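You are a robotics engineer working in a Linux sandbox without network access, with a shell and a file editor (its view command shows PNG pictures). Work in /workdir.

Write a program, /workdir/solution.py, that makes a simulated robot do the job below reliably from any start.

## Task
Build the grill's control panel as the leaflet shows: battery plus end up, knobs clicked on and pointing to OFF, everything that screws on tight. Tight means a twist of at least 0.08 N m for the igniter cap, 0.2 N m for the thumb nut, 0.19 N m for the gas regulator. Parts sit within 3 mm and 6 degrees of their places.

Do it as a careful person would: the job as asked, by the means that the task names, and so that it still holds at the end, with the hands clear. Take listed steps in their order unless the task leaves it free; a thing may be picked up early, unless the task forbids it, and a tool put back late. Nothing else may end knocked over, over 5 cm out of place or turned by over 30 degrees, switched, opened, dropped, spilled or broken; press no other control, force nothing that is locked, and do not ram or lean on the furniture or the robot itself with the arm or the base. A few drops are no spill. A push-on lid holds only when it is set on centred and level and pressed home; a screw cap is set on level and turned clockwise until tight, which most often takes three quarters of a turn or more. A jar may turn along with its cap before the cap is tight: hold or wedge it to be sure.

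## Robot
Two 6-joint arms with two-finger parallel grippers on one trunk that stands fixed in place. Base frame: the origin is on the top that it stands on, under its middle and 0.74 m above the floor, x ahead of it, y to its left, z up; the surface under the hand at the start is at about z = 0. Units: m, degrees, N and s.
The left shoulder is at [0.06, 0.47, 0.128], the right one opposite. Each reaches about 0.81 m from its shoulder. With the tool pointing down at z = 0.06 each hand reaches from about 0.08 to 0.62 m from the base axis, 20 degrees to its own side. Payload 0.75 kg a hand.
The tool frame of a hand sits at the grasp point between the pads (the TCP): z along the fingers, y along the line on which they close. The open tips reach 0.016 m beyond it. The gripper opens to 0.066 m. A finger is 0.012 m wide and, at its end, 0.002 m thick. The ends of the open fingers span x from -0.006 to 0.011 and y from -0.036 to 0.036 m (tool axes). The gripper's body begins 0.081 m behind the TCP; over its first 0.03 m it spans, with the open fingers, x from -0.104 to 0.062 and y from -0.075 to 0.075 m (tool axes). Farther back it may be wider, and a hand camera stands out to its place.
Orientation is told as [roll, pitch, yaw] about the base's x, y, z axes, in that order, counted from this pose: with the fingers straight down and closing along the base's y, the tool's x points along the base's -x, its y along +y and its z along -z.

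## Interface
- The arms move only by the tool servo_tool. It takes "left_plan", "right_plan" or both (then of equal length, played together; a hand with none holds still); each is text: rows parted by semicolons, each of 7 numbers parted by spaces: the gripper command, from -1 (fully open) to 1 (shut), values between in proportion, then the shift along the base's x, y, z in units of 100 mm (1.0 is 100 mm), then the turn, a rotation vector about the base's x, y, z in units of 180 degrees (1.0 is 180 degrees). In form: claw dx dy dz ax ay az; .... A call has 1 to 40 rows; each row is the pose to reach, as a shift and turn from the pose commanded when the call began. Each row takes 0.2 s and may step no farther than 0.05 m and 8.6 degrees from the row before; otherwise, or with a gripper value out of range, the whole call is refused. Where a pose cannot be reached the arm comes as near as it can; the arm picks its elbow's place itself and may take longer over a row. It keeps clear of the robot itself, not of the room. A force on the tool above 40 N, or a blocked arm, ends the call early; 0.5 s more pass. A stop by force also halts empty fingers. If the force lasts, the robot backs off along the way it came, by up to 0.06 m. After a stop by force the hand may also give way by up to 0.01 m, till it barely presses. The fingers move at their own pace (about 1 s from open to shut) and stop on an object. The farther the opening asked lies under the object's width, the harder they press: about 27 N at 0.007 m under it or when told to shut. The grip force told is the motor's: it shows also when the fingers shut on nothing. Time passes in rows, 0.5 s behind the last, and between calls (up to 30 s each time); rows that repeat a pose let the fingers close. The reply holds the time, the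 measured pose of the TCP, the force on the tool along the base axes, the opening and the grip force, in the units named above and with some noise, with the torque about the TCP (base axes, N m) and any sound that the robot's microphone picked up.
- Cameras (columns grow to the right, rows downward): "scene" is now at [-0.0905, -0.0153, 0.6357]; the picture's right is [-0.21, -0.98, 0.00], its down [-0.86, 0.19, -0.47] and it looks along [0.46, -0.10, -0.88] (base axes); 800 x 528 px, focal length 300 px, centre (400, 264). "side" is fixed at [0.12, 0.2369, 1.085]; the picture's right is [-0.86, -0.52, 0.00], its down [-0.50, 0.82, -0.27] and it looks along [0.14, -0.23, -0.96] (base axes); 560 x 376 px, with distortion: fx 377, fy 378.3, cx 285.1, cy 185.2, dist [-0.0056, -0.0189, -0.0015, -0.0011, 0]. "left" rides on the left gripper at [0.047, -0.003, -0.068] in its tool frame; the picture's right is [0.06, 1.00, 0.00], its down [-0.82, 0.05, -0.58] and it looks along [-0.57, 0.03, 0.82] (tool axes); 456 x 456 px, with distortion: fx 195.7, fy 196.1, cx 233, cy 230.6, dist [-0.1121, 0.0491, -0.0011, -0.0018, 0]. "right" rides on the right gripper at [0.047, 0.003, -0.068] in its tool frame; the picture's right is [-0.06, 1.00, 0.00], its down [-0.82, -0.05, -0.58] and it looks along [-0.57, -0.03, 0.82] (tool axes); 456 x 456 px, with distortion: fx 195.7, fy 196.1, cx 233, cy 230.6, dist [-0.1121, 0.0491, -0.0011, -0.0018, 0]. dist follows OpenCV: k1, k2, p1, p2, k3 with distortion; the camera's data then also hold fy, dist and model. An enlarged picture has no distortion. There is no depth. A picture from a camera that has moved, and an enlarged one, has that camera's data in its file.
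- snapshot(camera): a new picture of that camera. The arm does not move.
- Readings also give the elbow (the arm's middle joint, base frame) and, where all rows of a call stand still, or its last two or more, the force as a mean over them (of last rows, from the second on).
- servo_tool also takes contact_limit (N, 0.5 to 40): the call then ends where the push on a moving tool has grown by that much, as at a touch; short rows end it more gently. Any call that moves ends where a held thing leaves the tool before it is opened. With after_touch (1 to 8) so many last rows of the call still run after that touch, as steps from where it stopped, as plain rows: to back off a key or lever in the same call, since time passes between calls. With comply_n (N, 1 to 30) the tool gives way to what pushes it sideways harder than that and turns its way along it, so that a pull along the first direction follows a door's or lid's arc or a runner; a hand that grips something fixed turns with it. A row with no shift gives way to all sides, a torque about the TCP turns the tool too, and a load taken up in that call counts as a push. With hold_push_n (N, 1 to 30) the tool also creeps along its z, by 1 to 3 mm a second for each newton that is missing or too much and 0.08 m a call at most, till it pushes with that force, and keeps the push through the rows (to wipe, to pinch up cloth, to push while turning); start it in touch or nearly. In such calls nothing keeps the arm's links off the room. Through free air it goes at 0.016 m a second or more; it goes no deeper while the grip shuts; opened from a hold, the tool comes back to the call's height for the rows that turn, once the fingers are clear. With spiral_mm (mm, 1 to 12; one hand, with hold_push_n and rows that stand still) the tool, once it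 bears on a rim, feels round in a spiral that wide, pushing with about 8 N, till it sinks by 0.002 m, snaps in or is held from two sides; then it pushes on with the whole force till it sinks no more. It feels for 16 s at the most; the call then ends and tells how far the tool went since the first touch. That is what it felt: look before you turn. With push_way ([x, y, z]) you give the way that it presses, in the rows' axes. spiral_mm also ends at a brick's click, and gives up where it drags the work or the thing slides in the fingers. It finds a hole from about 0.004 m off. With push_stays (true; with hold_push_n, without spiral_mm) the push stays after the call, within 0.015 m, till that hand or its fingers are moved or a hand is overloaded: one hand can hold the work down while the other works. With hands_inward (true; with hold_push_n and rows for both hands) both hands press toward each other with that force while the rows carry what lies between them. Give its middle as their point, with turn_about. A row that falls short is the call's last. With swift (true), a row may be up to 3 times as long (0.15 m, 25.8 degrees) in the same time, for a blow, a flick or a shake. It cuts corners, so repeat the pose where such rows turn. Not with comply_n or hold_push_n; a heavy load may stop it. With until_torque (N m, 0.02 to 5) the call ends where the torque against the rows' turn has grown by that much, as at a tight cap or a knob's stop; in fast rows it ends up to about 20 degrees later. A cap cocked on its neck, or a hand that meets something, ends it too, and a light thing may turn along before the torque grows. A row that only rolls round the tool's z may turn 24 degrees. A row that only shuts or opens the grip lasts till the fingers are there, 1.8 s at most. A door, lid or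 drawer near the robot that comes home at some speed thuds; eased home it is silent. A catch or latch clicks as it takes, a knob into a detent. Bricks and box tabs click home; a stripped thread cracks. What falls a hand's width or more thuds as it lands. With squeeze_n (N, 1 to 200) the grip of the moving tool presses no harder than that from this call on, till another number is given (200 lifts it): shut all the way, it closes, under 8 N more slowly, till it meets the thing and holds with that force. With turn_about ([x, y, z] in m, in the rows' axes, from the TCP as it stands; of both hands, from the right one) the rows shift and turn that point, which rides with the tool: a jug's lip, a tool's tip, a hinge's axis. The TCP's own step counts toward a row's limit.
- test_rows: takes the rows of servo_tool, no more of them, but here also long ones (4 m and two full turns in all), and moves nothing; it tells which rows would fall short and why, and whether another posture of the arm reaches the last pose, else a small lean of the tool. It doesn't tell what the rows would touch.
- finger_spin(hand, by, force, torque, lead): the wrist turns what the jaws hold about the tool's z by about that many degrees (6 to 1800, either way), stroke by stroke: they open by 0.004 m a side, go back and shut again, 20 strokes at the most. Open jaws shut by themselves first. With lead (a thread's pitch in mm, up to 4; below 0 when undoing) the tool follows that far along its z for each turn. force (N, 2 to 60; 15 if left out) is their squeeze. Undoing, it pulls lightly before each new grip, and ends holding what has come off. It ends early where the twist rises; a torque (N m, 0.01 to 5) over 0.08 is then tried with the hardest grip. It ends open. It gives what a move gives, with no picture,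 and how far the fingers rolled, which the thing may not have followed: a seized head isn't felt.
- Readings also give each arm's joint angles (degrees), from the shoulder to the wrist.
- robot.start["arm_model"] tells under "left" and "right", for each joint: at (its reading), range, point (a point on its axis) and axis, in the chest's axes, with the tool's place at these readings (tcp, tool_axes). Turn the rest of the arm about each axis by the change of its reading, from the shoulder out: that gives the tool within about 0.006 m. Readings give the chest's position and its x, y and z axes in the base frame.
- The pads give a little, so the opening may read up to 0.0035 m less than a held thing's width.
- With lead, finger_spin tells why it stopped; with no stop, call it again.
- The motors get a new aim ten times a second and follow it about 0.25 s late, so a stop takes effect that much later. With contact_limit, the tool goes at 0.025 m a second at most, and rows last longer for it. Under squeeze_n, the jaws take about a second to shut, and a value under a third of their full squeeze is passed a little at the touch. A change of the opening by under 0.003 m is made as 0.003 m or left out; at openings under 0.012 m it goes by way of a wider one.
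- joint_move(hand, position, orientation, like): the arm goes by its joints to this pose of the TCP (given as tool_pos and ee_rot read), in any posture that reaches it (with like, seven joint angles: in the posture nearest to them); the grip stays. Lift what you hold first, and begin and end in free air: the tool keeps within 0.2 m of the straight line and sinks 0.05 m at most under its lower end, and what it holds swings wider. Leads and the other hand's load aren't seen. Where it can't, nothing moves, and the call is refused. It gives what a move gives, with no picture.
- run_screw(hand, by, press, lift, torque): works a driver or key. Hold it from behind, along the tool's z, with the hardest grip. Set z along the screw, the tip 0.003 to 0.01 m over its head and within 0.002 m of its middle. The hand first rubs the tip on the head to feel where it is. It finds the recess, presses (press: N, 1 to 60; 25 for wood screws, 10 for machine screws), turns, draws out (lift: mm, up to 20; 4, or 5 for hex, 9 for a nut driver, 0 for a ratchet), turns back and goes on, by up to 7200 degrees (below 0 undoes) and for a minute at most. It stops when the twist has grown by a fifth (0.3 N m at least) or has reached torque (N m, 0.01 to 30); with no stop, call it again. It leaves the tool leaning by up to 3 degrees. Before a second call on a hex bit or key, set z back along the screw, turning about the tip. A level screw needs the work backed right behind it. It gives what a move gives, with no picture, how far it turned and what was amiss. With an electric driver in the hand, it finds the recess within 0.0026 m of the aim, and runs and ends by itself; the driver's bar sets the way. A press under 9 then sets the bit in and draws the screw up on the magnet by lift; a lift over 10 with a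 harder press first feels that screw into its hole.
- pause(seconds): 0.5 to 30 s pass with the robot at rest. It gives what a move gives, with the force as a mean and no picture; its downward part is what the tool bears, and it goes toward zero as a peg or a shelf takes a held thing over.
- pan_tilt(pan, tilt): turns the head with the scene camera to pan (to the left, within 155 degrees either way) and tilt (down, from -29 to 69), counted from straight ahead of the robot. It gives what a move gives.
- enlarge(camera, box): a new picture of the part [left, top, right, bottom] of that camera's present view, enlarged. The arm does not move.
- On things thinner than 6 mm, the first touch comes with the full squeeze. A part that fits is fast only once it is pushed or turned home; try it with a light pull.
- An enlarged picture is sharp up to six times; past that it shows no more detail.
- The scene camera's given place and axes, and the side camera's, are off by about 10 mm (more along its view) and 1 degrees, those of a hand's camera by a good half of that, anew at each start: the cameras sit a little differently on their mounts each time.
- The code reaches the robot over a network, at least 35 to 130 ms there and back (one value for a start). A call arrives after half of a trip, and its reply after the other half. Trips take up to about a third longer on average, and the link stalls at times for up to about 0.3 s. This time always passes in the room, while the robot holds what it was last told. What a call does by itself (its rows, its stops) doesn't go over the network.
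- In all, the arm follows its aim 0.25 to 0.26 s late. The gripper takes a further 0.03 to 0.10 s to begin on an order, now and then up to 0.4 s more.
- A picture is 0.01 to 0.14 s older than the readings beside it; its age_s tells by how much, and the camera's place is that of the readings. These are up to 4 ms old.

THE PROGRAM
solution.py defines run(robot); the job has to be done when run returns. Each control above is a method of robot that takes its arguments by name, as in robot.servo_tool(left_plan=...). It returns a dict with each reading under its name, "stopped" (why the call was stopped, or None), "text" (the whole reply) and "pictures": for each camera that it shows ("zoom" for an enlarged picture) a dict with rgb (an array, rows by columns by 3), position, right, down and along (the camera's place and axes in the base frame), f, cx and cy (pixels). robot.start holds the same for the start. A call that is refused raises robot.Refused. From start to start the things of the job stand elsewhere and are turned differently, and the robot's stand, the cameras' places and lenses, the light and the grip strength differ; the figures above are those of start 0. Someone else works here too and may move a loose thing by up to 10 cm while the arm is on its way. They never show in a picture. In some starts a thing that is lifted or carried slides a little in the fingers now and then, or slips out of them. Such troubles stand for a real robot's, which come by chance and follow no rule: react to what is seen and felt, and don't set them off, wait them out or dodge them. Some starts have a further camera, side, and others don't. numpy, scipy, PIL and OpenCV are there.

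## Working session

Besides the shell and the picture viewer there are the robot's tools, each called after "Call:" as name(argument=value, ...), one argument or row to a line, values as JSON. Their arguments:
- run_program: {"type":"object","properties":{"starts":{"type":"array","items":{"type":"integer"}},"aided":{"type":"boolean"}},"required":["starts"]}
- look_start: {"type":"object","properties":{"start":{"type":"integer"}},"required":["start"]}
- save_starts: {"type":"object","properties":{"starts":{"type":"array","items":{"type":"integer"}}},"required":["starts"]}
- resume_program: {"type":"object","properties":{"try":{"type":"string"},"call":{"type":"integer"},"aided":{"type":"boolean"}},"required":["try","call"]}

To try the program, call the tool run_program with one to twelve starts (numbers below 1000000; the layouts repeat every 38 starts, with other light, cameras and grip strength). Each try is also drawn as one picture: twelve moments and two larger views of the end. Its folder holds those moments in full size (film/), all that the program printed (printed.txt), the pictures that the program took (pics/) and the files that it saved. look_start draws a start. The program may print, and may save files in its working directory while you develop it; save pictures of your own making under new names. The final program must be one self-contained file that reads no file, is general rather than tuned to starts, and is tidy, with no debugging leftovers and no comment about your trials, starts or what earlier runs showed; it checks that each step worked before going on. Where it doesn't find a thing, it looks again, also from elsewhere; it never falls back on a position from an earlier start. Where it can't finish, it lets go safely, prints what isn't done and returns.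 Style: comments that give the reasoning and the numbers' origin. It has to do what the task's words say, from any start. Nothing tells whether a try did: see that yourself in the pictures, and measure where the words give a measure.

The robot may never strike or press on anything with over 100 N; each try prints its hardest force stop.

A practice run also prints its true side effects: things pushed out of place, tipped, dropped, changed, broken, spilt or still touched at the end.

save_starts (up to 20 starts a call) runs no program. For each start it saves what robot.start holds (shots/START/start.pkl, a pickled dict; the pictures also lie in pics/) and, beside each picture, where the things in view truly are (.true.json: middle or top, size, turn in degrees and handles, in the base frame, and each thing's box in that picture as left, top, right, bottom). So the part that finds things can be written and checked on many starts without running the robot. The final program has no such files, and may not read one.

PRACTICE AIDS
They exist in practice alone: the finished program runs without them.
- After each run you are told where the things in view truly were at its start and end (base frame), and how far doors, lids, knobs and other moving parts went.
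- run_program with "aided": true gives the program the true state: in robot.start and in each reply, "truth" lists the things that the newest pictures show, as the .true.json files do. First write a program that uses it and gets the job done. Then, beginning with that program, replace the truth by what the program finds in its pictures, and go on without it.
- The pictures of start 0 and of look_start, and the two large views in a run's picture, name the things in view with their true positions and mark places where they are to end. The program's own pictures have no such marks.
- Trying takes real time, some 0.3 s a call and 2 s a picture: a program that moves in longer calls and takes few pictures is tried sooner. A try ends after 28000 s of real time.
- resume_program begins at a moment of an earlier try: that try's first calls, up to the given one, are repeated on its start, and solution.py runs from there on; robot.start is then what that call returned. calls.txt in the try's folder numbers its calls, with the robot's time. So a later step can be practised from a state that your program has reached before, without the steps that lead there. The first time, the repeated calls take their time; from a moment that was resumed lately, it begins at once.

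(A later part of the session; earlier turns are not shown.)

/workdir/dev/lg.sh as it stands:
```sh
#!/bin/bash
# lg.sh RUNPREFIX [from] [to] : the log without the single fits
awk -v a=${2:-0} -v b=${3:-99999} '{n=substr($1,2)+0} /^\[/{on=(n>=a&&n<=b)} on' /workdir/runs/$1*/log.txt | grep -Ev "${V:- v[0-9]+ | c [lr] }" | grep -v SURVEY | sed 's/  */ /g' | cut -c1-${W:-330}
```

```bash
cd /workdir; grep -n -A14 "def push" dev/src_ctx5/p3_arm.py; grep -n -A12 "def press_home" dev/src_ctx5/p7_job.py;  for s in 1 5; do V=" v[0-9]+ |stops so far" W=150 dev/lg.sh 034_start$s | grep -B3 -A4 "pushed" | cut -c1-140 | head -36; done
```

```text
224:    def push(self, force, **options):
225-        """Presses straight down with a force; the robot takes the push back when the call ends."""
226-        self.send([self.place(self.read + self.lag)] * 5, hold_push_n=force, push_way=[0, 0, -1], **options)
227-        self.lag = self.slack(self.read)[0]
228-
229-    def relax(self):
230-        """Takes the command back to where the arm is, so that it no longer presses."""
231-        self.follow(self.read[None])
232-
233-    def grip(self, width, **options):
234-        self.claw, lag = float(np.clip(1 - 2 * width / OPEN, -1, 1)), self.lag
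235-        self.send([self.place(self.read + lag)], **options)
236-        self.lag = lag
237-
238-    # The hand's camera
[571] c l 2 at [333.8 -81.4 78.4] cmd-read [ 3.8 -4.4 23.8 17.4 -7.1 -46.3] F [-0.1 1.1 -3.3] w 41.8 el 45.0
[572] ! servo_tool {'hold_push_n': 10, 'push_way': [0, 0, -1], 'spiral_mm': 3} {'the left tool went since the first touch': '[0.0023, -0.004
[572] c l 5 at [336.4 -85.7 75.9] cmd-read [ 1.2 -0.1 26.3 19.9 -6.2 -47.3] F [-4. 15.9 10.3] w 41.0 el 46.4
[572] pushed z 78.4 F [-4. 15.9 10.3]
[573] c l 2 at [336.5 -85.7 75.9] cmd-read [ 1.1 -0.1 26.3 19.9 -6.2 -47.4] F [-4.2 15.4 10.5] w 41.0 el 46.4
[574] c l 1 at [334.2 -89.8 76. ] cmd-read [ 3.4 4. 26.2 20.2 -5.9 -47. ] F [0.4 2.3 8.3] w 51.8 el 45.4
[575] c l 4 at [327.7 -87.5 76.5] cmd-read [ 9.5 1.2 53.4 17.7 -7.4 -46.7] F [-0.8 5.2 -3.1] w 51.8 el 44.9
[576] MOUNTED bezel [ 3.3 3.7 0.6 -0.3 0.2 -0.1] TRUE [ 8. -0.7 66. ] foot 57 yaw 42 tilt 3
--
[629] c r 2 at [336.8 -29. 95.3] cmd-read [ 2.9 3.2 3.4 1.3 1.6 98.1] F [-4.2 -7.3 0.7] w 32.4 el 61.6
[630] ! servo_tool {'hold_push_n': 20, 'push_way': [0, 0, -1]} {'heard': 'snap'}
[630] c r 5 at [337. -27.2 93.8] cmd-read [ 2.7 1.4 4.9 -0.1 1.2 98. ] F [-1.4 0.1 19.9] w 32.4 el 62.9
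[630] pushed z 94.22 F [-1.4 0.1 19.9]
[631] c r 2 at [337. -27.1 93.7] cmd-read [ 2.7 1.3 5. -0.2 1.2 98. ] F [-1.5 -0.8 19.4] w 32.4 el 62.9
[632] c r 1 at [336.5 -27.7 93.9] cmd-read [ 3.2 1.9 4.8 0.1 1.2 98. ] F [-2.8 -3. -2. ] w 43.2 el 62.9
[633] c r 4 at [336.8 -29.4 99.3] cmd-read [ 3. 3.6 27.5 1. 0.5 98. ] F [-3.6 -6. -1.6] w 43.2 el 61.6
[634] MOUNTED knob [ 1.1 0.9 0.2 -0.1 0. -0.2] TRUE [-57.1 1. 81. ] foot 68 yaw 0 tilt 0
--
[656] c r 2 at [333.2 -90.8 96.4] cmd-read [ 1.6 2.9 18.4 0.9 2.2 98.4] F [-4.2 -4.7 3.8] w 32.4 el 80.7
[657] ! servo_tool {'hold_push_n': 20, 'push_way': [0, 0, -1]} {'heard': 'snap'}
[657] c r 5 at [333.7 -88.9 94.5] cmd-read [ 1.1 1. 20.3 -0.4 1.9 98.3] F [-1.6 -1.1 22.3] w 32.4 el 81.5
[657] pushed z 94.79 F [-1.6 -1.1 22.3]
[658] c r 2 at [333.8 -88.8 94.5] cmd-read [ 1. 0.9 20.3 -0.5 1.8 98.3] F [-1.6 -2.5 22.1] w 32.4 el 81.5
[659] c r 1 at [333.7 -88.9 94.8] cmd-read [ 1.1 1. 20. -0.5 1.8 98.3] F [-2.6 -2.3 -1. ] w 43.2 el 81.5
[660] c r 4 at [331.7 -91.9 97.6] cmd-read [ 3.4 4.3 44.2 1.4 1.3 98.2] F [-2.2 -2.2 -2.9] w 43.2 el 80.6
[661] MOUNTED knob [ 0.9 0.3 -0.1 -0.1 -0. -0.6] TRUE [ 4. 0.1 81. ] foot 68 yaw 0 tilt 0
--
[683] c r 2 at [ 331.7 -153.6 96.6] cmd-read [ 0.9 3.9 34.1 1.2 2.6 98.4] F [-2.7 -3.4 5.2] w 32.4 el 94.7
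[684] ! servo_tool {'hold_push_n': 20, 'push_way': [0, 0, -1]} {'heard': 'snap'}
[684] c r 5 at [ 332.1 -152.8 95.1] cmd-read [ 0.5 3.1 35.6 0.5 2.4 98.4] F [-3.7 -3.3 23.2] w 32.4 el 95.3
[684] pushed z 95.24 F [-3.7 -3.3 23.2]
[685] c r 2 at [ 332.2 -152.7 95.1] cmd-read [ 0.4 3. 35.6 0.4 2.4 98.4] F [-3.6 -3.4 22.8] w 32.4 el 95.4
[686] c r 1 at [ 331.9 -152.5 95.3] cmd-read [ 0.7 2.8 35.4 0.4 2.1 98.3] F [-1. -0.8 0.6] w 43.2 el 95.4
[687] c r 4 at [ 330.5 -155.2 100.2] cmd-read [ 2.6 5.9 56.5 1.8 1.8 98.1] F [-0.4 -0.1 -2.7] w 43.2 el 94.4
[688] MOUNTED knob [ 0.5 0.8 -0.1 -0. -0. -0.3] TRUE [66. 0.3 81. ] foot 68 yaw 0 tilt 0
--
[167] c l 2 at [344.5 -51.3 74.4] cmd-read [-0.6 -2.2 0.1 -1.5 0.6 -0.3] F [-5.8 11.2 -0.5] w 19.8 el 45.0
[168] ! servo_tool {'hold_push_n': 10, 'push_way': [0, 0, -1], 'spiral_mm': 3} {'the left tool went since the first touch': '[0.0002, 0.0019
[168] c l 5 at [344.8 -50. 66.5] cmd-read [-0.9 -3.5 8. 0.2 1. 0. ] F [-5.3 4.9 4.5] w 19.8 el 50.2
[168] pushed z 68.56 F [-5.3 4.9 4.5]
[169] c l 2 at [344.9 -50.1 66.5] cmd-read [-1. -3.4 8. 0.1 0.9 -0.2] F [-3.7 4.7 5.7] w 19.8 el 50.0
[170] c l 1 at [349.8 -43.5 58.9] cmd-read [ -5.9 -10. 15.6 -0.9 0.5 -1. ] F [ 1.2 -2. 3.1] w 31.0 el 50.8
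[171] c l 5 at [348.7 -41.7 78.1] cmd-read [ -4.3 -11.7 33.1 -2.7 -0.4 0.4] F [-0.3 0.7 -3. ] w 31.0 el 46.7
[172] MOUNTED igniter [ 1. 0.5 0.6 0.5 -0.5 -0.8] TRUE [133.1 -1.4 46. ] foot 20 yaw 0 tilt 0
--
[551] c l 2 at [353.6 137.4 96.4] cmd-read [ -7.4 -11.6 16.2 1.9 2. -79.7] F [-0.8 1.4 4.2] w 32.0 el 88.6
[552] ! servo_tool {'hold_push_n': 20, 'push_way': [0, 0, -1]} {'heard': 'snap'}
[552] c l 5 at [353.5 137.5 94.8] cmd-read [ -7.3 -11.7 17.8 2.9 2. -79.6] F [-2.4 6. 22.8] w 32.0 el 89.6
[552] pushed z 95.78 F [-2.4 6. 22.8]
[553] c l 2 at [353.5 137.5 94.8] cmd-read [ -7.3 -11.7 17.8 2.9 2. -79.6] F [-4.8 4.7 22.6] w 32.0 el 89.6
[554] c l 1 at [353.6 137.5 83.3] cmd-read [ -7.4 -11.7 29.3 2.3 2. -79.6] F [0.8 0. 2.6] w 43.2 el 90.2
[555] c l 4 at [352.9 138.4 94.8] cmd-read [ -6.1 -13. 44.3 0.9 1.2 -79.7] F [ 0.9 -1.5 -4.3] w 43.2 el 88.2
[556] MOUNTED knob [0.7 0.8 0.1 0. 0. 0.1] TRUE [-56.1 0.1 81. ] foot 68 yaw 0 tilt 0
--
[581] c r 2 at [347.4 65.2 109.5] cmd-read [ 5.4 -0.6 19.5 4.9 -31.6 129.6] F [-5.3 -7.6 -4.3] w 31.7 el 31.3
[582] ! servo_tool {'hold_push_n': 20, 'push_way': [0, 0, -1]} {'heard': 'snap'}
[582] c r 5 at [347.7 67.3 105. ] cmd-read [ 5.1 -2.7 24. 3.1 -33.2 129. ] F [ 3.9 6.3 15.9] w 31.7 el 37.6
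[582] pushed z 101.82 F [ 3.9 6.3 15.9]
[583] c r 2 at [347.8 67.4 105. ] cmd-read [ 5. -2.8 24. 3.1 -33.2 129. ] F [ 3.2 6. 14.8] w 31.7 el 37.6
[584] c r 1 at [349. 65.5 97.3] cmd-read [ 3.8 -0.9 31.7 3.6 -32.6 129.3] F [0.6 2.8 3.4] w 42.8 el 38.2
[585] c r 2 at [349.1 63.2 105.1] cmd-read [ 3.6 0.9 37.6 4.3 -30.9 129.8] F [ -8.5 -15.4 -3.6] w 42.8 el 35.0
[586] MOUNTED knob [-0.3 0.3 0.4 -0.1 -0.1 -0.3] TRUE [ 5. 0.3 81. ] foot 68 yaw 0 tilt 0
--
[611] c r 2 at [344.3 4.4 100.5] cmd-read [ 4. -0.5 34.2 5.6 -26.5 130.4] F [-3.6 -6.1 1.1] w 32.0 el 61.6
[612] ! servo_tool {'hold_push_n': 20, 'push_way': [0, 0, -1]} {'heard': 'snap'}
[612] c r 5 at [345.4 8.1 99.1] cmd-read [ 2.9 -4.2 35.6 3.9 -27.7 129.9] F [ 2.2 0.7 19.4] w 32.0 el 62.9
[612] pushed z 96.08 F [ 2.2 0.7 19.4]
[613] c r 2 at [345.5 8.2 98.9] cmd-read [ 2.8 -4.3 35.8 3.9 -27.8 129.9] F [ 0.8 -0.2 19. ] w 32.0 el 63.0
[614] c r 1 at [343.9 6.2 86.7] cmd-read [ 4.4 -2.3 48. 5.2 -27.1 130.4] F [0.5 2.9 9.7] w 42.8 el 63.7
[615] c r 4 at [342.8 3.3 91.9] cmd-read [ 5.6 0.5 71.5 6. -27. 130.6] F [-0.1 -0.5 -4.3] w 43.2 el 62.6
[616] MOUNTED knob [ 0.2 0.5 0.1 0. -0. -0. ] TRUE [67.1 0.5 81. ] foot 68 yaw 1 tilt 0
```

```bash
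cd /workdir && wc -l src/*.py dev/h.py && cat src/p3_arm.py
```

```text
    97 src/p0_head.py
   338 src/p1_shape.py
   232 src/p2_things.py
   305 src/p3_arm.py
   113 src/p4_bench.py
   192 src/p5_survey.py
   242 src/p6_plan.py
   472 src/p7_job.py
   125 dev/h.py
  2116 total


# ---------------------------------------------------------------------------------------------
# The arms
# ---------------------------------------------------------------------------------------------

# Link lengths and the forward set of the elbow, from the joints' places in robot.start["arm_model"].
UPPER_ARM, FOREARM, WRIST_TO_TCP, ELBOW_SET = 305.94, 300.0, 200.0, 11.31
FINGERS_DOWN = np.diag([-1.0, 1.0, -1.0])
OPEN = 66.0
GIVE = np.array([0, 0.29, 0.215, 0, 0.26, 0])       # how the joints yield to a load, measured, in proportion


def hand_pose(at, yaw, tilt=0.0):
    """The fingers pointing down, or tilted about the line on which they close."""
    return pose(at, euler("ZY", (yaw, tilt)) @ FINGERS_DOWN)


def camera_of(picture):
    u, _, v = np.linalg.svd(np.array([picture[key] for key in ("right", "down", "along")], float).T)
    return pose(1000 * np.asarray(picture["position"]), u @ v)


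def enlarge(robot, name, lens, camera, points, border):
    """An enlarged picture that just holds the points, for a camera at the given pose."""
    p = carry(inv(camera), points)
    flat = np.clip(p[:, :2] / np.maximum(p[:, 2:], 1.0), -1.6, 1.6)
    k1, k2 = lens.get("dist", (0.0, 0.0))[:2]
    r2 = np.square(flat).sum(1, keepdims=True)
    pixels = flat * (1 + k1 * r2 + k2 * r2 * r2) * lens["f"] + (lens["cx"], lens["cy"])
    size = np.array(lens["rgb"].shape[1::-1], float)
    low, high = np.clip(pixels.min(0), 0, size), np.clip(pixels.max(0), 0, size)
    half = size / 2 * np.clip(((high - low) / size).max() + border, 1 / 6, 1)
    middle = np.clip((low + high) / 2, half, size - half)
    box = [int(round(edge)) for edge in (*(middle - half), *(middle + half))]
    return robot.enlarge(camera=name, box=box)["pictures"]["zoom"]


class Arm:
    """One arm. It is steered in joint angles, since both of its faults are the joints':
    each lags behind its command by its friction, and each reads off by a fixed angle."""

    def __init__(self, robot, side):
        self.robot, self.side = robot, side
        start = robot.start
        self.shoulder = 1000 * (np.array(start["chest position"]) + start["arm_model"][side]["point"][1])
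        # The waist meets the robot's body at 77 degrees inward and 65 outward (test_rows tells);
        # at 30 the elbow is 8 mm from full stretch. The other limits are those of arm_model.
        inward = -1 if side == "left" else 1
        waist = sorted((76.5 * inward, -64.0 * inward))
        self.low = np.array([waist[0], -104, 30, -175, 12, -172], float)
        self.high = np.array([waist[1], 70, 178, 175, 126, 172], float)
        self.error = np.zeros(6)                # true angle minus reading
        self.claw = -1.0
        self.refused = []                       # poses that the robot would not take
        self.clicked = False                    # whether a click was heard since this was last reset
        self.take(start)
        self.lag = self.slack(self.read)[0]     # command minus reading
        self.lens = start["pictures"][side]
        self.told_mount = inv(self.place(self.read)) @ camera_of(self.lens)
        self.mount = self.told_mount
        # At rest the arm points a little outward, where it hides nothing from the head's camera.
        self.rest = hand_pose((self.shoulder + (256, -45 * inward, 0)) * (1, 1, 0) + 260 * Z, -10 * inward)

    # Kinematics. Both work on one pose or on a stack of them.

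    def place(self, q):
        q = np.asarray(q, float)
        fore = euler("ZY", np.stack([q[..., 0], q[..., 1] + q[..., 2]], -1))
        upper = euler("ZY", np.stack([q[..., 0], q[..., 1] + ELBOW_SET], -1))
        T = np.zeros(q.shape[:-1] + (4, 4))
        T[..., :3, :3], T[..., 3, 3] = fore @ euler("ZYZ", q[..., 3:]), 1
        T[..., :3, 3] = (self.shoulder + UPPER_ARM * upper[..., 2] + FOREARM * fore[..., 2]
                         + WRIST_TO_TCP * T[..., :3, 2])
        return T

    def joints(self, T):
        """Joint angles for a tool pose; out of reach, the elbow comes out straight."""
        wrist = T[..., :3, 3] - WRIST_TO_TCP * T[..., :3, 2] - self.shoulder
        bend = np.arccos(np.clip(((wrist ** 2).sum(-1) - UPPER_ARM ** 2 - FOREARM ** 2)
                                 / (2 * UPPER_ARM * FOREARM), -1, 1))
        waist = np.arctan2(wrist[..., 1], wrist[..., 0])
        lean = (np.arctan2(np.hypot(wrist[..., 0], wrist[..., 1]), wrist[..., 2])
                - np.arctan2(FOREARM * np.sin(bend), UPPER_ARM + FOREARM * np.cos(bend)))
        R = np.swapaxes(euler("ZY", np.degrees(np.stack([waist, lean + bend], -1))), -1, -2) @ T[..., :3, :3]
        q = [waist, lean, bend, np.arctan2(R[..., 1, 2], R[..., 0, 2]),
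             np.arccos(np.clip(R[..., 2, 2], -1, 1)), np.arctan2(R[..., 2, 1], -R[..., 2, 0])]
        return np.degrees(np.stack(q, -1)) + (0, -ELBOW_SET, ELBOW_SET, 0, 0, 0)

    @staticmethod
    def slack(q):
        """Command minus reading that the arm's weight causes at each joint, and how far friction lets
        it vary either way. Both grow with the links' lever; the factors are fitted to measured moves."""
        upper, fore, hand = (np.sin(np.radians(a)) for a in
                             (q[..., 1] + ELBOW_SET, q[..., 1] + q[..., 2], q[..., 1] + q[..., 2] + q[..., 4]))
        shoulder, elbow, none = upper + 0.52 * fore + 0.31 * hand, fore + 0.43 * hand, 0 * hand
        sag = -np.stack([none, 0.94 * shoulder, 0.5 * elbow, none, 0.26 * hand, none], -1)
        return sag, np.array([0.06, 0.22, 0.2, 0.1, 0.12, 0.14]) + np.abs(sag) * (0, 0.4, 0.2, 0, 0, 0)

    def readings_for(self, T):
        return self.joints(T) - self.error

    @property
    def tool(self):
        """Where the tool truly is, as far as is known."""
        return self.place(self.read + self.error)

    def take(self, reply):
        turn = euler("xyz", reply[self.side + "_ee_rot"]) @ FINGERS_DOWN
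        self.read = self.joints(pose(1000 * np.array(reply[self.side + "_tool_pos"]), turn))
        self.width = 1000 * reply[self.side + "_width"]
        self.squeeze = reply[self.side + "_finger_force"]
        self.clicked |= "snap" in str(reply.get("heard"))
        self.reply = reply

    def leeway(self, T):
        """The degrees left to the nearest joint limit, for one pose or a stack."""
        q = self.readings_for(T)
        # Rolled toward the forearm, the hand's bracket takes up about 20 degrees of the wrist's bend.
        bracket = 106 + np.maximum(0, 150 - np.abs(q[..., 5])) - q[..., 4]
        return np.minimum(np.minimum(q - self.low, self.high - q).min(-1), bracket)

    def base_room(self, T):
        """The robot keeps the fingers about 132 mm and their rail 155 mm from the waist's axis (test_rows
        tells, give or take 20 mm by direction). This is what one pose, or a stack, leaves beyond that."""
        points = np.array([(0, y * half, z, 1) for half, z in ((44, 0), (35, -95)) for y in (-1, 0, 1)]).T
        distances = np.linalg.norm((T @ points)[..., :2, :] - self.shoulder[:2, None], axis=-2)
        return (distances - np.repeat((132, 155), 3)).min(-1)

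    def can_take(self, T):
        """Asks the robot whether it would bring the tool down to a pose, and notes it if not."""
        above = self.within_reach(shifted(T, Z * 100))
        path = np.vstack([self.sweep(self.tool, above), self.line(above, T)])
        rows = self.place(path[np.linspace(0, len(path) - 1, 30).astype(int)])
        reply = self.robot.test_rows(**self.plan(rows))
        if any("fall short" in key and "30" in str(value).split("(")[0] for key, value in reply.items()):
            self.refused.append(T)
            return False
        return True

    def within_reach(self, T):
        """Pose T, leaning out about the TCP no more than the arm needs to reach it."""
        if self.leeway(T) > 2:
            return T
        outward = unit((T[:3, 3] - self.shoulder) * (1, 1, 0))
        turns = Rotation.from_rotvec(np.outer(np.arange(0, 40, 0.5), np.cross(outward, Z)), degrees=True)
        leaning = np.tile(T, (len(turns), 1, 1))
        leaning[:, :3, :3] = turns.as_matrix() @ T[:3, :3]
        leeway = self.leeway(leaning)
        return leaning[np.argmax(leeway >= min(2, leeway.max() - 1))]

    # Motion

    def plan(self, aims):
        steps = [gap(self.place(self.read + self.lag), aim) / np.repeat((100, 180), 3) for aim in aims]
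        return {self.side + "_plan": ";".join(" ".join(f"{value:.5f}" for value in (self.claw, *step)) for step in steps)}

    def send(self, aims, **options):
        """Commands the tool through the aims, one to a row. False if the robot ended that early."""
        for first in range(0, len(aims), 40):
            rows = aims[first:first + 40]
            self.take(self.robot.servo_tool(**self.plan(rows), **options))
            self.lag = wrap(self.joints(rows[-1]) - self.read)
            if self.reply["stopped"] or any("out of reach" in key for key in self.reply):
                self.lag = np.zeros(6)
                return False
        return True

    def follow(self, path, stride=45.0, turn=8.0, pressing=False, **options):
        """Runs along finely spaced joint readings, each command led by the joint's play."""
        sag, play = self.slack(path)
        leads = [np.clip(self.lag - sag[0], -play[0], play[0])]
        for step, limit in zip(np.diff(np.vstack([self.read, path]), axis=0), play):
            leads.append(np.clip(leads[-1] + 4 * step, -limit, limit))
        lags = sag + leads[1:]
        aims = self.place(np.vstack([self.read + self.lag, path + lags]))
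        moves = np.array([gap(a, b) for a, b in zip(aims, aims[1:])])
        # A row goes a stride or a turn at most; the first and the last are short, so nothing jerks.
        cost = np.r_[0, np.cumsum(np.maximum(np.linalg.norm(moves[:, :3], axis=1) / stride,
                                             np.linalg.norm(moves[:, 3:], axis=1) / turn))]
        total = cost[-1]
        marks = [*np.linspace(0.5, total - 0.5, int(total) + 1), total - 0.12] if total > 1 else [0.8 * total]
        rows = []
        for at in np.interp([*marks, total], cost, np.arange(len(cost))):
            index = min(int(at), len(moves) - 1)
            rows.append(moved(aims[index], moves[index] * (at - index)))
        done = self.send(rows, **options)
        if done and not pressing:
            self.lag = lags[-1]
        return done

    def line(self, A, B):
        step = gap(A, B)
        count = int(max(length(step[:3]) / 4, length(step[3:]) / 1.5)) + 1
        return self.readings_for(np.array([moved(A, step * (k + 1) / count) for k in range(count)]))

    def sweep(self, A, B):
        """The way by the joints, which keeps inside their limits, levelled where the reach allows."""
        start, goal = self.readings_for(A), self.readings_for(B)
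        share = np.linspace(0, 1, int(np.abs(goal - start).max()) + 3)[1:]
        path = start + share[:, None] * (goal - start)
        poses = self.place(path + self.error)
        poses[:, 2, 3] = A[2, 3] + share * (B[2, 3] - A[2, 3])
        return self.readings_for(poses) if self.leeway(poses).min() > self.leeway(np.array([A, B])).min().clip(max=6) - 1 else path

    def run(self, path, **options):
        if not self.follow(path, **options):
            if not self.reply["stopped"]:
                self.refused.append(self.place(path[-1] + self.error))
            raise Setback(f"the {self.side} arm fell short: {self.reply['stopped'] or 'out of reach'}")

    def go(self, T, within=None, **options):
        """Moves in a straight line; with a tolerance, corrects until the readings agree."""
        self.run(self.line(self.tool, T), **options)
        for _ in range(4 if within else 0):
            miss = gap(self.tool, T)
            if length(miss[:2]) < within and abs(miss[2]) < 1.5 * within and length(miss[3:]) < within:
                break
            self.run(self.line(self.tool, T))

    def roll(self, to, turn=22.0, **options):
        """Rolls the hand about its own axis to a reading of the last joint. False if it stopped before."""
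        command = self.read + self.lag
        rolls = np.linspace(command[5], to, int(abs(to - command[5]) / turn) + 2)[1:]
        return self.send([self.place(np.r_[command[:5], roll]) for roll in rolls], **options)

    def push(self, force, **options):
        """Presses straight down with a force; the robot takes the push back when the call ends.
        The soft joints would let the hand slide outward, so the command leans against that."""
        levers = np.array([gap(self.tool, self.place(self.read + self.error + step))[:3] for step in np.eye(6)])
        way = unit(levers.T @ (GIVE * (levers @ -Z)))
        self.send([self.place(self.read + self.lag)] * 5, hold_push_n=force, push_way=way.round(3).tolist(), **options)
        self.lag = self.slack(self.read)[0]

    def relax(self):
        """Takes the command back to where the arm is, so that it no longer presses."""
        self.follow(self.read[None])

    def grip(self, width, **options):
        self.claw, lag = float(np.clip(1 - 2 * width / OPEN, -1, 1)), self.lag
        self.send([self.place(self.read + lag)], **options)
        self.lag = lag

    # The hand's camera

    def look(self, points, border=0.1):
        picture = enlarge(self.robot, self.side, self.lens, self.tool @ self.mount, points, border)
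        return View(picture, self.tool @ self.mount)

    def body(self):
        """The room that the whole arm takes up, in the base frame."""
        shape = Shape().add(hand_shape(round(self.width)), self.tool).add(fingers_shape(round(self.width)), self.tool)
        elbow = self.shoulder + UPPER_ARM * euler("ZY", (self.read[0], self.read[1]))[:, 2]
        for ends in ((self.shoulder, elbow), (elbow, carry(self.tool, Z * -WRIST_TO_TCP))):
            shape.block(np.vstack([end + corners(*[(-28, 28)] * 3) for end in ends]))
        return shape

    def fingers(self):
        """The fingers as something that hides what is behind them."""
        return fingers_shape(round(self.width)), self.tool, 1.5

    def find_camera(self):
        """Finds how the camera truly sits on the hand, from where the fingers show at three openings."""
        views, shapes = [], []
        for width in (33, 50, OPEN):
            self.grip(width)
            views.append(self.look(carry(self.tool, corners((-10, 15), (-45, 45), (-25, 16))), border=0.05))
            views[-1].camera = self.told_mount
            shapes.append(fingers_shape(self.width))
        fits = []
        for ahead in (0, -10, 10, -20, 20):
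            T = locate(shapes[0], [pose(self.told_mount[:3, 2] * ahead)], views[0], 20, (8, 8, 8, 0.6, 0.6, 0.6)).T
            fits.append(fit(shapes, T, views, (8, 8, 8, 0.6, 0.6, 0.6), expected=pose()))
        best = max(fits, key=lambda each: each.support)
        if best.support < 0.7:
            raise Setback(f"the {self.side} camera does not show its fingers clearly")
        self.mount = inv(best.T) @ self.told_mount


class Head:
    """The scene camera."""

    def __init__(self, robot):
        self.robot = robot
        self.lens = robot.start["pictures"]["scene"]
        self.told = camera_of(self.lens)
        self.mount = pose()         # the true pose of the camera within the one that is told

    def look(self, points, border=0.02):
        camera = self.told @ self.mount
        p = carry(inv(camera), points)
        if (np.abs(p[:, :2]) * self.lens["f"] > 0.92 * p[:, 2:] * (self.lens["cx"], self.lens["cy"])).any():
            x, y, z = np.mean(points, axis=0) - camera[:3, 3]
            self.robot.pan_tilt(pan=float(np.degrees(np.arctan2(y, x))),
                                tilt=float(min(np.degrees(np.arctan2(-z, np.hypot(x, y))), 68)))
            camera = camera_of(self.robot.snapshot(camera="scene")["pictures"]["scene"]) @ self.mount
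        picture = enlarge(self.robot, "scene", self.lens, camera, points, border)
        self.told = camera_of(picture)
        return View(picture, self.told @ self.mount)

    def find_camera(self, view, shape, known, seen):
        """Finds how the camera truly sits, from a thing at a known pose that a view showed at another."""
        from_camera = Shape().add(shape, inv(view.camera) @ known)
        found = fit(from_camera, seen @ inv(known) @ view.camera, [view], (10, 10, 10, 1, 1, 1), expected=view.camera)
        self.mount = self.mount @ inv(found.T) @ view.camera
```

```bash
cd /workdir && cat src/p2_things.py
```

```text
# ---------------------------------------------------------------------------------------------
# The things of the job. Sizes were measured by fitting these shapes to enlarged pictures. Each
# has its origin under its middle; the manifold's x runs to the igniter's end, its y away from the pipe.
# ---------------------------------------------------------------------------------------------

STEMS, POCKET, STUDS, INLET = (-57, 5, 67), 133, (-110, 180), -173      # places along the manifold


def manifold_shape():
    shape = Shape(2).box((-200, 200), (-34, 34), (12, 20), "steel", 0.5)
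    for span in ((-180, -150), (155, 185)):
        shape.box(span, (-55, 55), (0, 12), "black", 2)
    shape.box((-186, -160), (-27, 13), (20, 40), "black", 2)
    shape.turned([(5.8, 40), (5.8, 53), (5, 54), (0, 54)], "brass", at=(INLET, 0, 0))
    shape.turned([(5.5, -160), (5.5, 82.5), (0, 82.5)], "black", at=(0, -20.5, 25.5), axis=X)
    for x in STUDS:
        shape.box((x - 10, x + 10), (-18, 18), (20, 56), "steel", 0.7)
        shape.turned([(2.9, 56), (2.9, 70), (1.9, 71), (0, 71)], "steel", at=(x, 0, 0))

    def wall(x, inward, half, span, top, paint):
        section = [(0, 20), (3.2, 20), (3.2, top), (2.4, top), (0, top - 2.2)]
        shape.solid([(x, 0, z) - inward * (half + out) + np.cross(Z, inward) * end
                     for out, z in section for end in span], paint)

    for x, (long, wide, top, paint) in [(x, (12.8, 11.9, 33, "black")) for x in STEMS] + [
            (POCKET, (16.7, 13.7, 30.8, "steel"))]:
        for inward in (X, -X):
            wall(x, inward, long, (-wide - 3.2, wide + 3.2), top, paint)
        wall(x, Y, wide, (-long, long), top, paint)
        for span in [(-long, -5.5), (5.5, long)] if paint == "black" else [(-long, long)]:
            wall(x, -Y, wide, span, top, paint)
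    return shape


def valve_shape():
    shape = Shape(1).box((-11.57, 11.57), (-10.51, 10.51), (0, 25.68), "brass", 3 / 4)
    shape.solid([(6.88 * np.sin(a), 6.88 * np.cos(a), z) for a in np.radians(np.arange(0, 360, 60))
                 for z in (25.68, 29.84)], "brass")
    shape.turned([(3.39, 29.84), (3.39, 60.30), (2.05, 62), (0, 62)], "brass")
    return shape.turned([(4.39, 10.51), (4.39, 20.93), (1.88, 24.78), (0, 24.78)], "brass", at=(0, 0, 7.53), axis=Y)


def igniter_shape():
    shape = Shape(1).box((-16, 16), (-12.74, 12.74), (0, 9.99), "blue", 3 / 4)
    for side in (-1, 1):
        shape.box((side * 8.96, side * 16), (-12.74, 12.74), (0, 25.28), "blue", 3 / 4)
    return shape.turned([(10.28, 9.99), (10.28, 51.35), (8.56, 51.35), (7.75, 49.61)], "blue")


def panel_shape():
    shape = Shape(2)
    holes = [(-145, 3.5), (-92, 11.5), (-30, 11.5), (32, 11.5), (98, 11.5), (145, 3.5)]
    for x, radius in holes:
        around = np.linspace(0, 2 * np.pi, int(3 * radius))
        shape.line(np.c_[x + radius * np.cos(around), radius * np.sin(around), 14 + 0 * around], Z)
    ends = [-162] + [x + side * radius for x, radius in holes for side in (-1, 1)] + [162]
    for span in zip(ends[::2], ends[1::2]):
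        shape.block(corners(span, (-13, 13), (11, 14)))
    for side in (-1, 1):
        shape.block(corners((-162, 162), (side * 13, side * 29), (11, 14)))
        shape.block(corners((-162, 162), (side * 27, side * 29), (0, 14)))
        shape.line([(-162, side * 28.4, 14), (162, side * 28.4, 14)], Z)
        shape.line([(-162, side * 29, 0), (162, side * 29, 0)], side * Y)
        shape.line([(side * 162, -29, 14), (side * 162, 29, 14)], Z)
        shape.stripe((-150, 150), (side * 16, side * 16), 14, "red", edges=False)
    shape.line([(-128, -23.9, 14), (128, -23.9, 14)], Z)
    return shape.stripe((-125, 125), (-27.5, -24), 14, "white", edges=False)


def nut_shape():
    profile = [(3.42, 0.55), (3.37, 0), (6.61, 0), (6.61, 4.61), (12.26, 4.61), (12.26, 14.44), (4.09, 14.44), (3.41, 13.81)]
    return Shape(1).turned(profile, "steel")


def bezel_shape():
    profile = [(5.32, 1.30), (5.14, 0), (9.97, 0), (9.97, 5.66), (21.16, 5.66), (21.16, 13.63), (5.58, 13.63), (5.31, 12.61)]
    return Shape(1).turned(profile, "steel")


def knob_shape():
    shape = Shape(1).turned([(3.50, 1.00), (4.80, 0), (16.83, 0), (16.83, 7.81), (0, 7.81)], "black")
    shape.box((-7.09, 7.09), (-16.53, 16.53), (5, 25.90), "black", 2.77)
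    return shape.stripe((-1.72, 1.72), (1.86, 15.51), 25.90, "white")


def battery_shape():
    return Shape(1).turned([(0, 0), (6.86, 0), (6.86, 33.24), (6.86, 48.14), (2.27, 48.14), (2.27, 50), (0, 50)],
                           ["green"] * 2 + ["white"] * 4)


def cap_shape():
    return Shape(1).turned([(10.20, 1.50), (10.80, 0), (14.47, 0), (14.47, 24.73), (9.03, 24.73), (9.03, 29), (0, 29)],
                           ["black"] * 4 + ["red"] * 2)


def regulator_shape():
    return Shape(1).turned([(6.50, 1.50), (7.20, 0), (12.01, 0), (12.01, 14.80), (23.10, 20.92), (23.10, 34.06), (12.40, 41.04),
                            (12.40, 53.18), (9.30, 53.18), (8.61, 51.51)],
                           ["brass"] * 3 + ["steel"] * 3 + ["brass"] * 3)


def stand_shape():
    shape = Shape(1).box((-20.01, 20.01), (-20.02, 20.02), (0, 4.01), "wood")
    return shape.turned([(11.01, 4.01), (11.01, 20.01), (8.01, 20.01), (7.51, 18.01)], "wood")


def leaflet_shape():
    """The leaflet leans back by 30 degrees; its origin is the middle of its foot."""
    sheet = Shape(5).box((-210, 210), (0, 300), (-3, 0), "paper")
    for x in np.linspace(-201, 201, 5):
        sheet.line([(x, 9, 0), (x, 270, 0)], Z)
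    for y in np.linspace(9, 270, 4):
        sheet.line([(-201, y, 0), (201, y, 0)], Z)
    return Shape().add(sheet, pose(turn=X * 60))


def robot_shape():
    """The head's post, which leans back, and the arms' bases."""
    shape = Shape(5).turned([(56, 0), (56, 12), (45, 12), (45, 45), (0, 45)], "black")
    shape.turned([(26, 0), (26, 300)], "black", axis=(-0.3, 0, 1))
    for y in (-470, 470):
        shape.turned([(108, 0), (108, 10), (72, 10), (72, 85), (50, 85), (50, 170), (0, 170)], "black", at=(60, y, 0))
        shape.box((-140, 0), (y - 60, y + 60), (0, 70), "black")
    return shape


@functools.lru_cache(maxsize=None)
def hand_shape(width):
    """The room that the hand takes up, in the tool's frame: fingers, rail, camera, bracket and wrist."""
    shape = Shape()
    rings = [((-2, 8), (0, 2), 16), ((-10, 14), (0, 12), -6), ((-25, 24), (6, 27), -50), ((-25, 24), (6, 28), -81)]
    rings = [corners(xs, ys, [z]) + Y * width / 2 for xs, ys, z in rings]
    for side in (-1, 1):
        shape.block(np.vstack(rings[:2]) * (1, side, 1))
        shape.block(np.vstack(rings[1:]) * (1, side, 1))
    for spans in [((-38, 38), (-75, 75), (-81, -111)), ((45, 70), (-14, 14), (-55, -111)),
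                  ((-104, 0), (-26, 26), (-83, -135)), ((-40, 40), (-40, 40), (-111, -235))]:
        shape.block(corners(*spans))
    return shape


@functools.lru_cache(maxsize=None)
def fingers_shape(width):
    """The edges of both fingers that the hand's camera sees, in the tool's frame, and what they hide."""
    shape = Shape(0.6)
    rim = np.array([(13.71, 13.95, -11.82), (8.03, 1.65, 16.23), (8.03, 0.05, 16.23), (-1.70, -0.07, 15.91),
                    (-25.59, 6.62, -49.48)])
    window = np.array([(4.83, 3.55, -17.74), (1.86, 1.82, -1.20), (-15.68, 6.72, -49.56)])
    root = np.array([(24, 6.7, -50), (24, 26, -50), (-24, 26, -50), (-1.7, 1.65, 16)])
    for side in (-1, 1):
        placed = [(points + Y * width / 2) * (1, side, 1) for points in (rim, window, root)]
        shape.line(placed[0], unit(X - Z)).line(placed[1], unit(X - Z))
        shape.block(np.vstack(placed))
    return shape


MANIFOLD, LEAFLET, ROBOT = manifold_shape(), leaflet_shape(), robot_shape()


class Kind:
    """A kind of part, and how it is handled.
    period: the turn after which it looks the same (0 if it is round)
    seats: its places on the manifold, as (x, height of its foot)
    grips: (turn of the hand, width, height of the fingertips over its foot, and a cost if second best)
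    waist: (width, height) of a round piece by which it can be taken however it lies
    steady: the lean from which it still settles on its foot, about half of the one that topples it
    mouth, rest: how far over its seat it first meets the work, and how far it stands before it is fastened
    slack: read at less than this over its rest, it is in; about half the height at which it can hang
    onto: the part that it goes on, if any
    torque: what is tight (N m), if it screws on; clicks: whether it is pressed on until it clicks"""

    def __init__(self, name, shape, period, seats=(), grips=(), waist=None, steady=0, mouth=0, rest=0, slack=6.0,
                 onto=None, torque=0.0, clicks=False):
        self.name, self.shape, self.period, self.grips = name, shape, period, grips
        self.seats = [pose((x, 0, z)) for x, z in seats]
        self.waist, self.steady, self.mouth, self.rest, self.slack = waist, steady, mouth, rest, slack
        self.onto, self.torque, self.clicks = onto, torque, clicks
        self.skin = np.vstack(shape.hulls + [shape.edges[:, :3], shape.faces[:, :3]])
        self.height = self.skin[:, 2].max()
        self.radius = np.linalg.norm(self.skin[:, :2], axis=1).max()
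        self.turns = np.array([pose(turn=Z * yaw) for yaw in range(0, 360, period or 15)])

    def lying(self, R):
        """Its pose on the table when it is turned by R and has its middle over the origin."""
        return pose(np.r_[-R[:2, 2] * self.height / 2, -(self.skin @ R[2, :3]).min()], R[:3, :3])

    def misfit(self, A, B):
        """The angle between two poses of it, leaving out the turns after which it looks the same."""
        if not self.period:
            return angle_between(A[:3, 2], B[:3, 2])
        return min(length(gap(A @ turn, B)[3:]) for turn in self.turns)


ALL_ROUND = range(0, 360, 15)
VALVE = Kind("valve", valve_shape(), 360, [(x, 20) for x in STEMS],
             [(90, 23.5, 16), (270, 23.5, 16), (0, 21.5, 16), (180, 21.5, 16)] + [(a, 7, 36, 40) for a in ALL_ROUND],
             waist=(7, 41), steady=16, mouth=13)
IGNITER = Kind("igniter", igniter_shape(), 180, [(POCKET, 20)], [(a, 20.5, 32) for a in ALL_ROUND],
               waist=(20.5, 39), steady=16, mouth=10)
PANEL = Kind("panel", panel_shape(), 360, [(35, 45)], [(0, 58, 3), (180, 58, 3)], mouth=16, slack=4)
NUT = Kind("thumb nut", nut_shape(), 0, [(x, 59) for x in STUDS], [(0, 24.5, 4)],
           waist=(24.5, 9.5), steady=16, mouth=12, rest=6, slack=4, torque=0.2)
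BEZEL = Kind("bezel", bezel_shape(), 0, [(x, 53) for x in STEMS], [(0, 42, 5.5)],
             waist=(42, 9.6), steady=22, mouth=30, rest=2, onto=PANEL)
KNOB = Kind("knob", knob_shape(), 360, [(x, 67.7) for x in STEMS],
            [(90, 14, 11), (270, 14, 11), (0, 33, 11), (180, 33, 11)] + [(a, 33.5, 2.5, 30) for a in ALL_ROUND],
            waist=(33.5, 6.5), steady=36, mouth=16, rest=2, onto=VALVE, clicks=True)
BATTERY = Kind("battery", battery_shape(), 0, [(POCKET, 30)], [(0, 14, 43)], waist=(14, 30), mouth=41, slack=12, onto=IGNITER)
CAP = Kind("igniter cap", cap_shape(), 0, [(POCKET, 62)], [(0, 29, 12)],
           waist=(29, 14), steady=22, mouth=9.5, rest=3, slack=4.5, onto=IGNITER, torque=0.08)
REGULATOR = Kind("regulator", regulator_shape(), 0, [(INLET, 40)], [(0, 46, 22)],
                 waist=(46, 27.5), steady=10, mouth=13, rest=4, slack=5.5, torque=0.19)
STAND = Kind("stand", stand_shape(), 90)
LEAFLET_ORDER = [VALVE, IGNITER, PANEL, NUT, BEZEL, KNOB, BATTERY, CAP, REGULATOR]
STEPS = [(kind, seat) for kind in LEAFLET_ORDER for seat in kind.seats]


class Thing:
    def __init__(self, kind, T):
        self.kind, self.T = kind, T
        self.sure = False       # whether a hand's camera has confirmed which way it lies

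    @property
    def middle(self):
        return carry(self.T, Z * self.kind.height / 2)

    @property
    def raised(self):
        """Whether it lies on the work rather than on the table."""
        return carry(self.T, self.kind.skin)[:, 2].min() > 10
```

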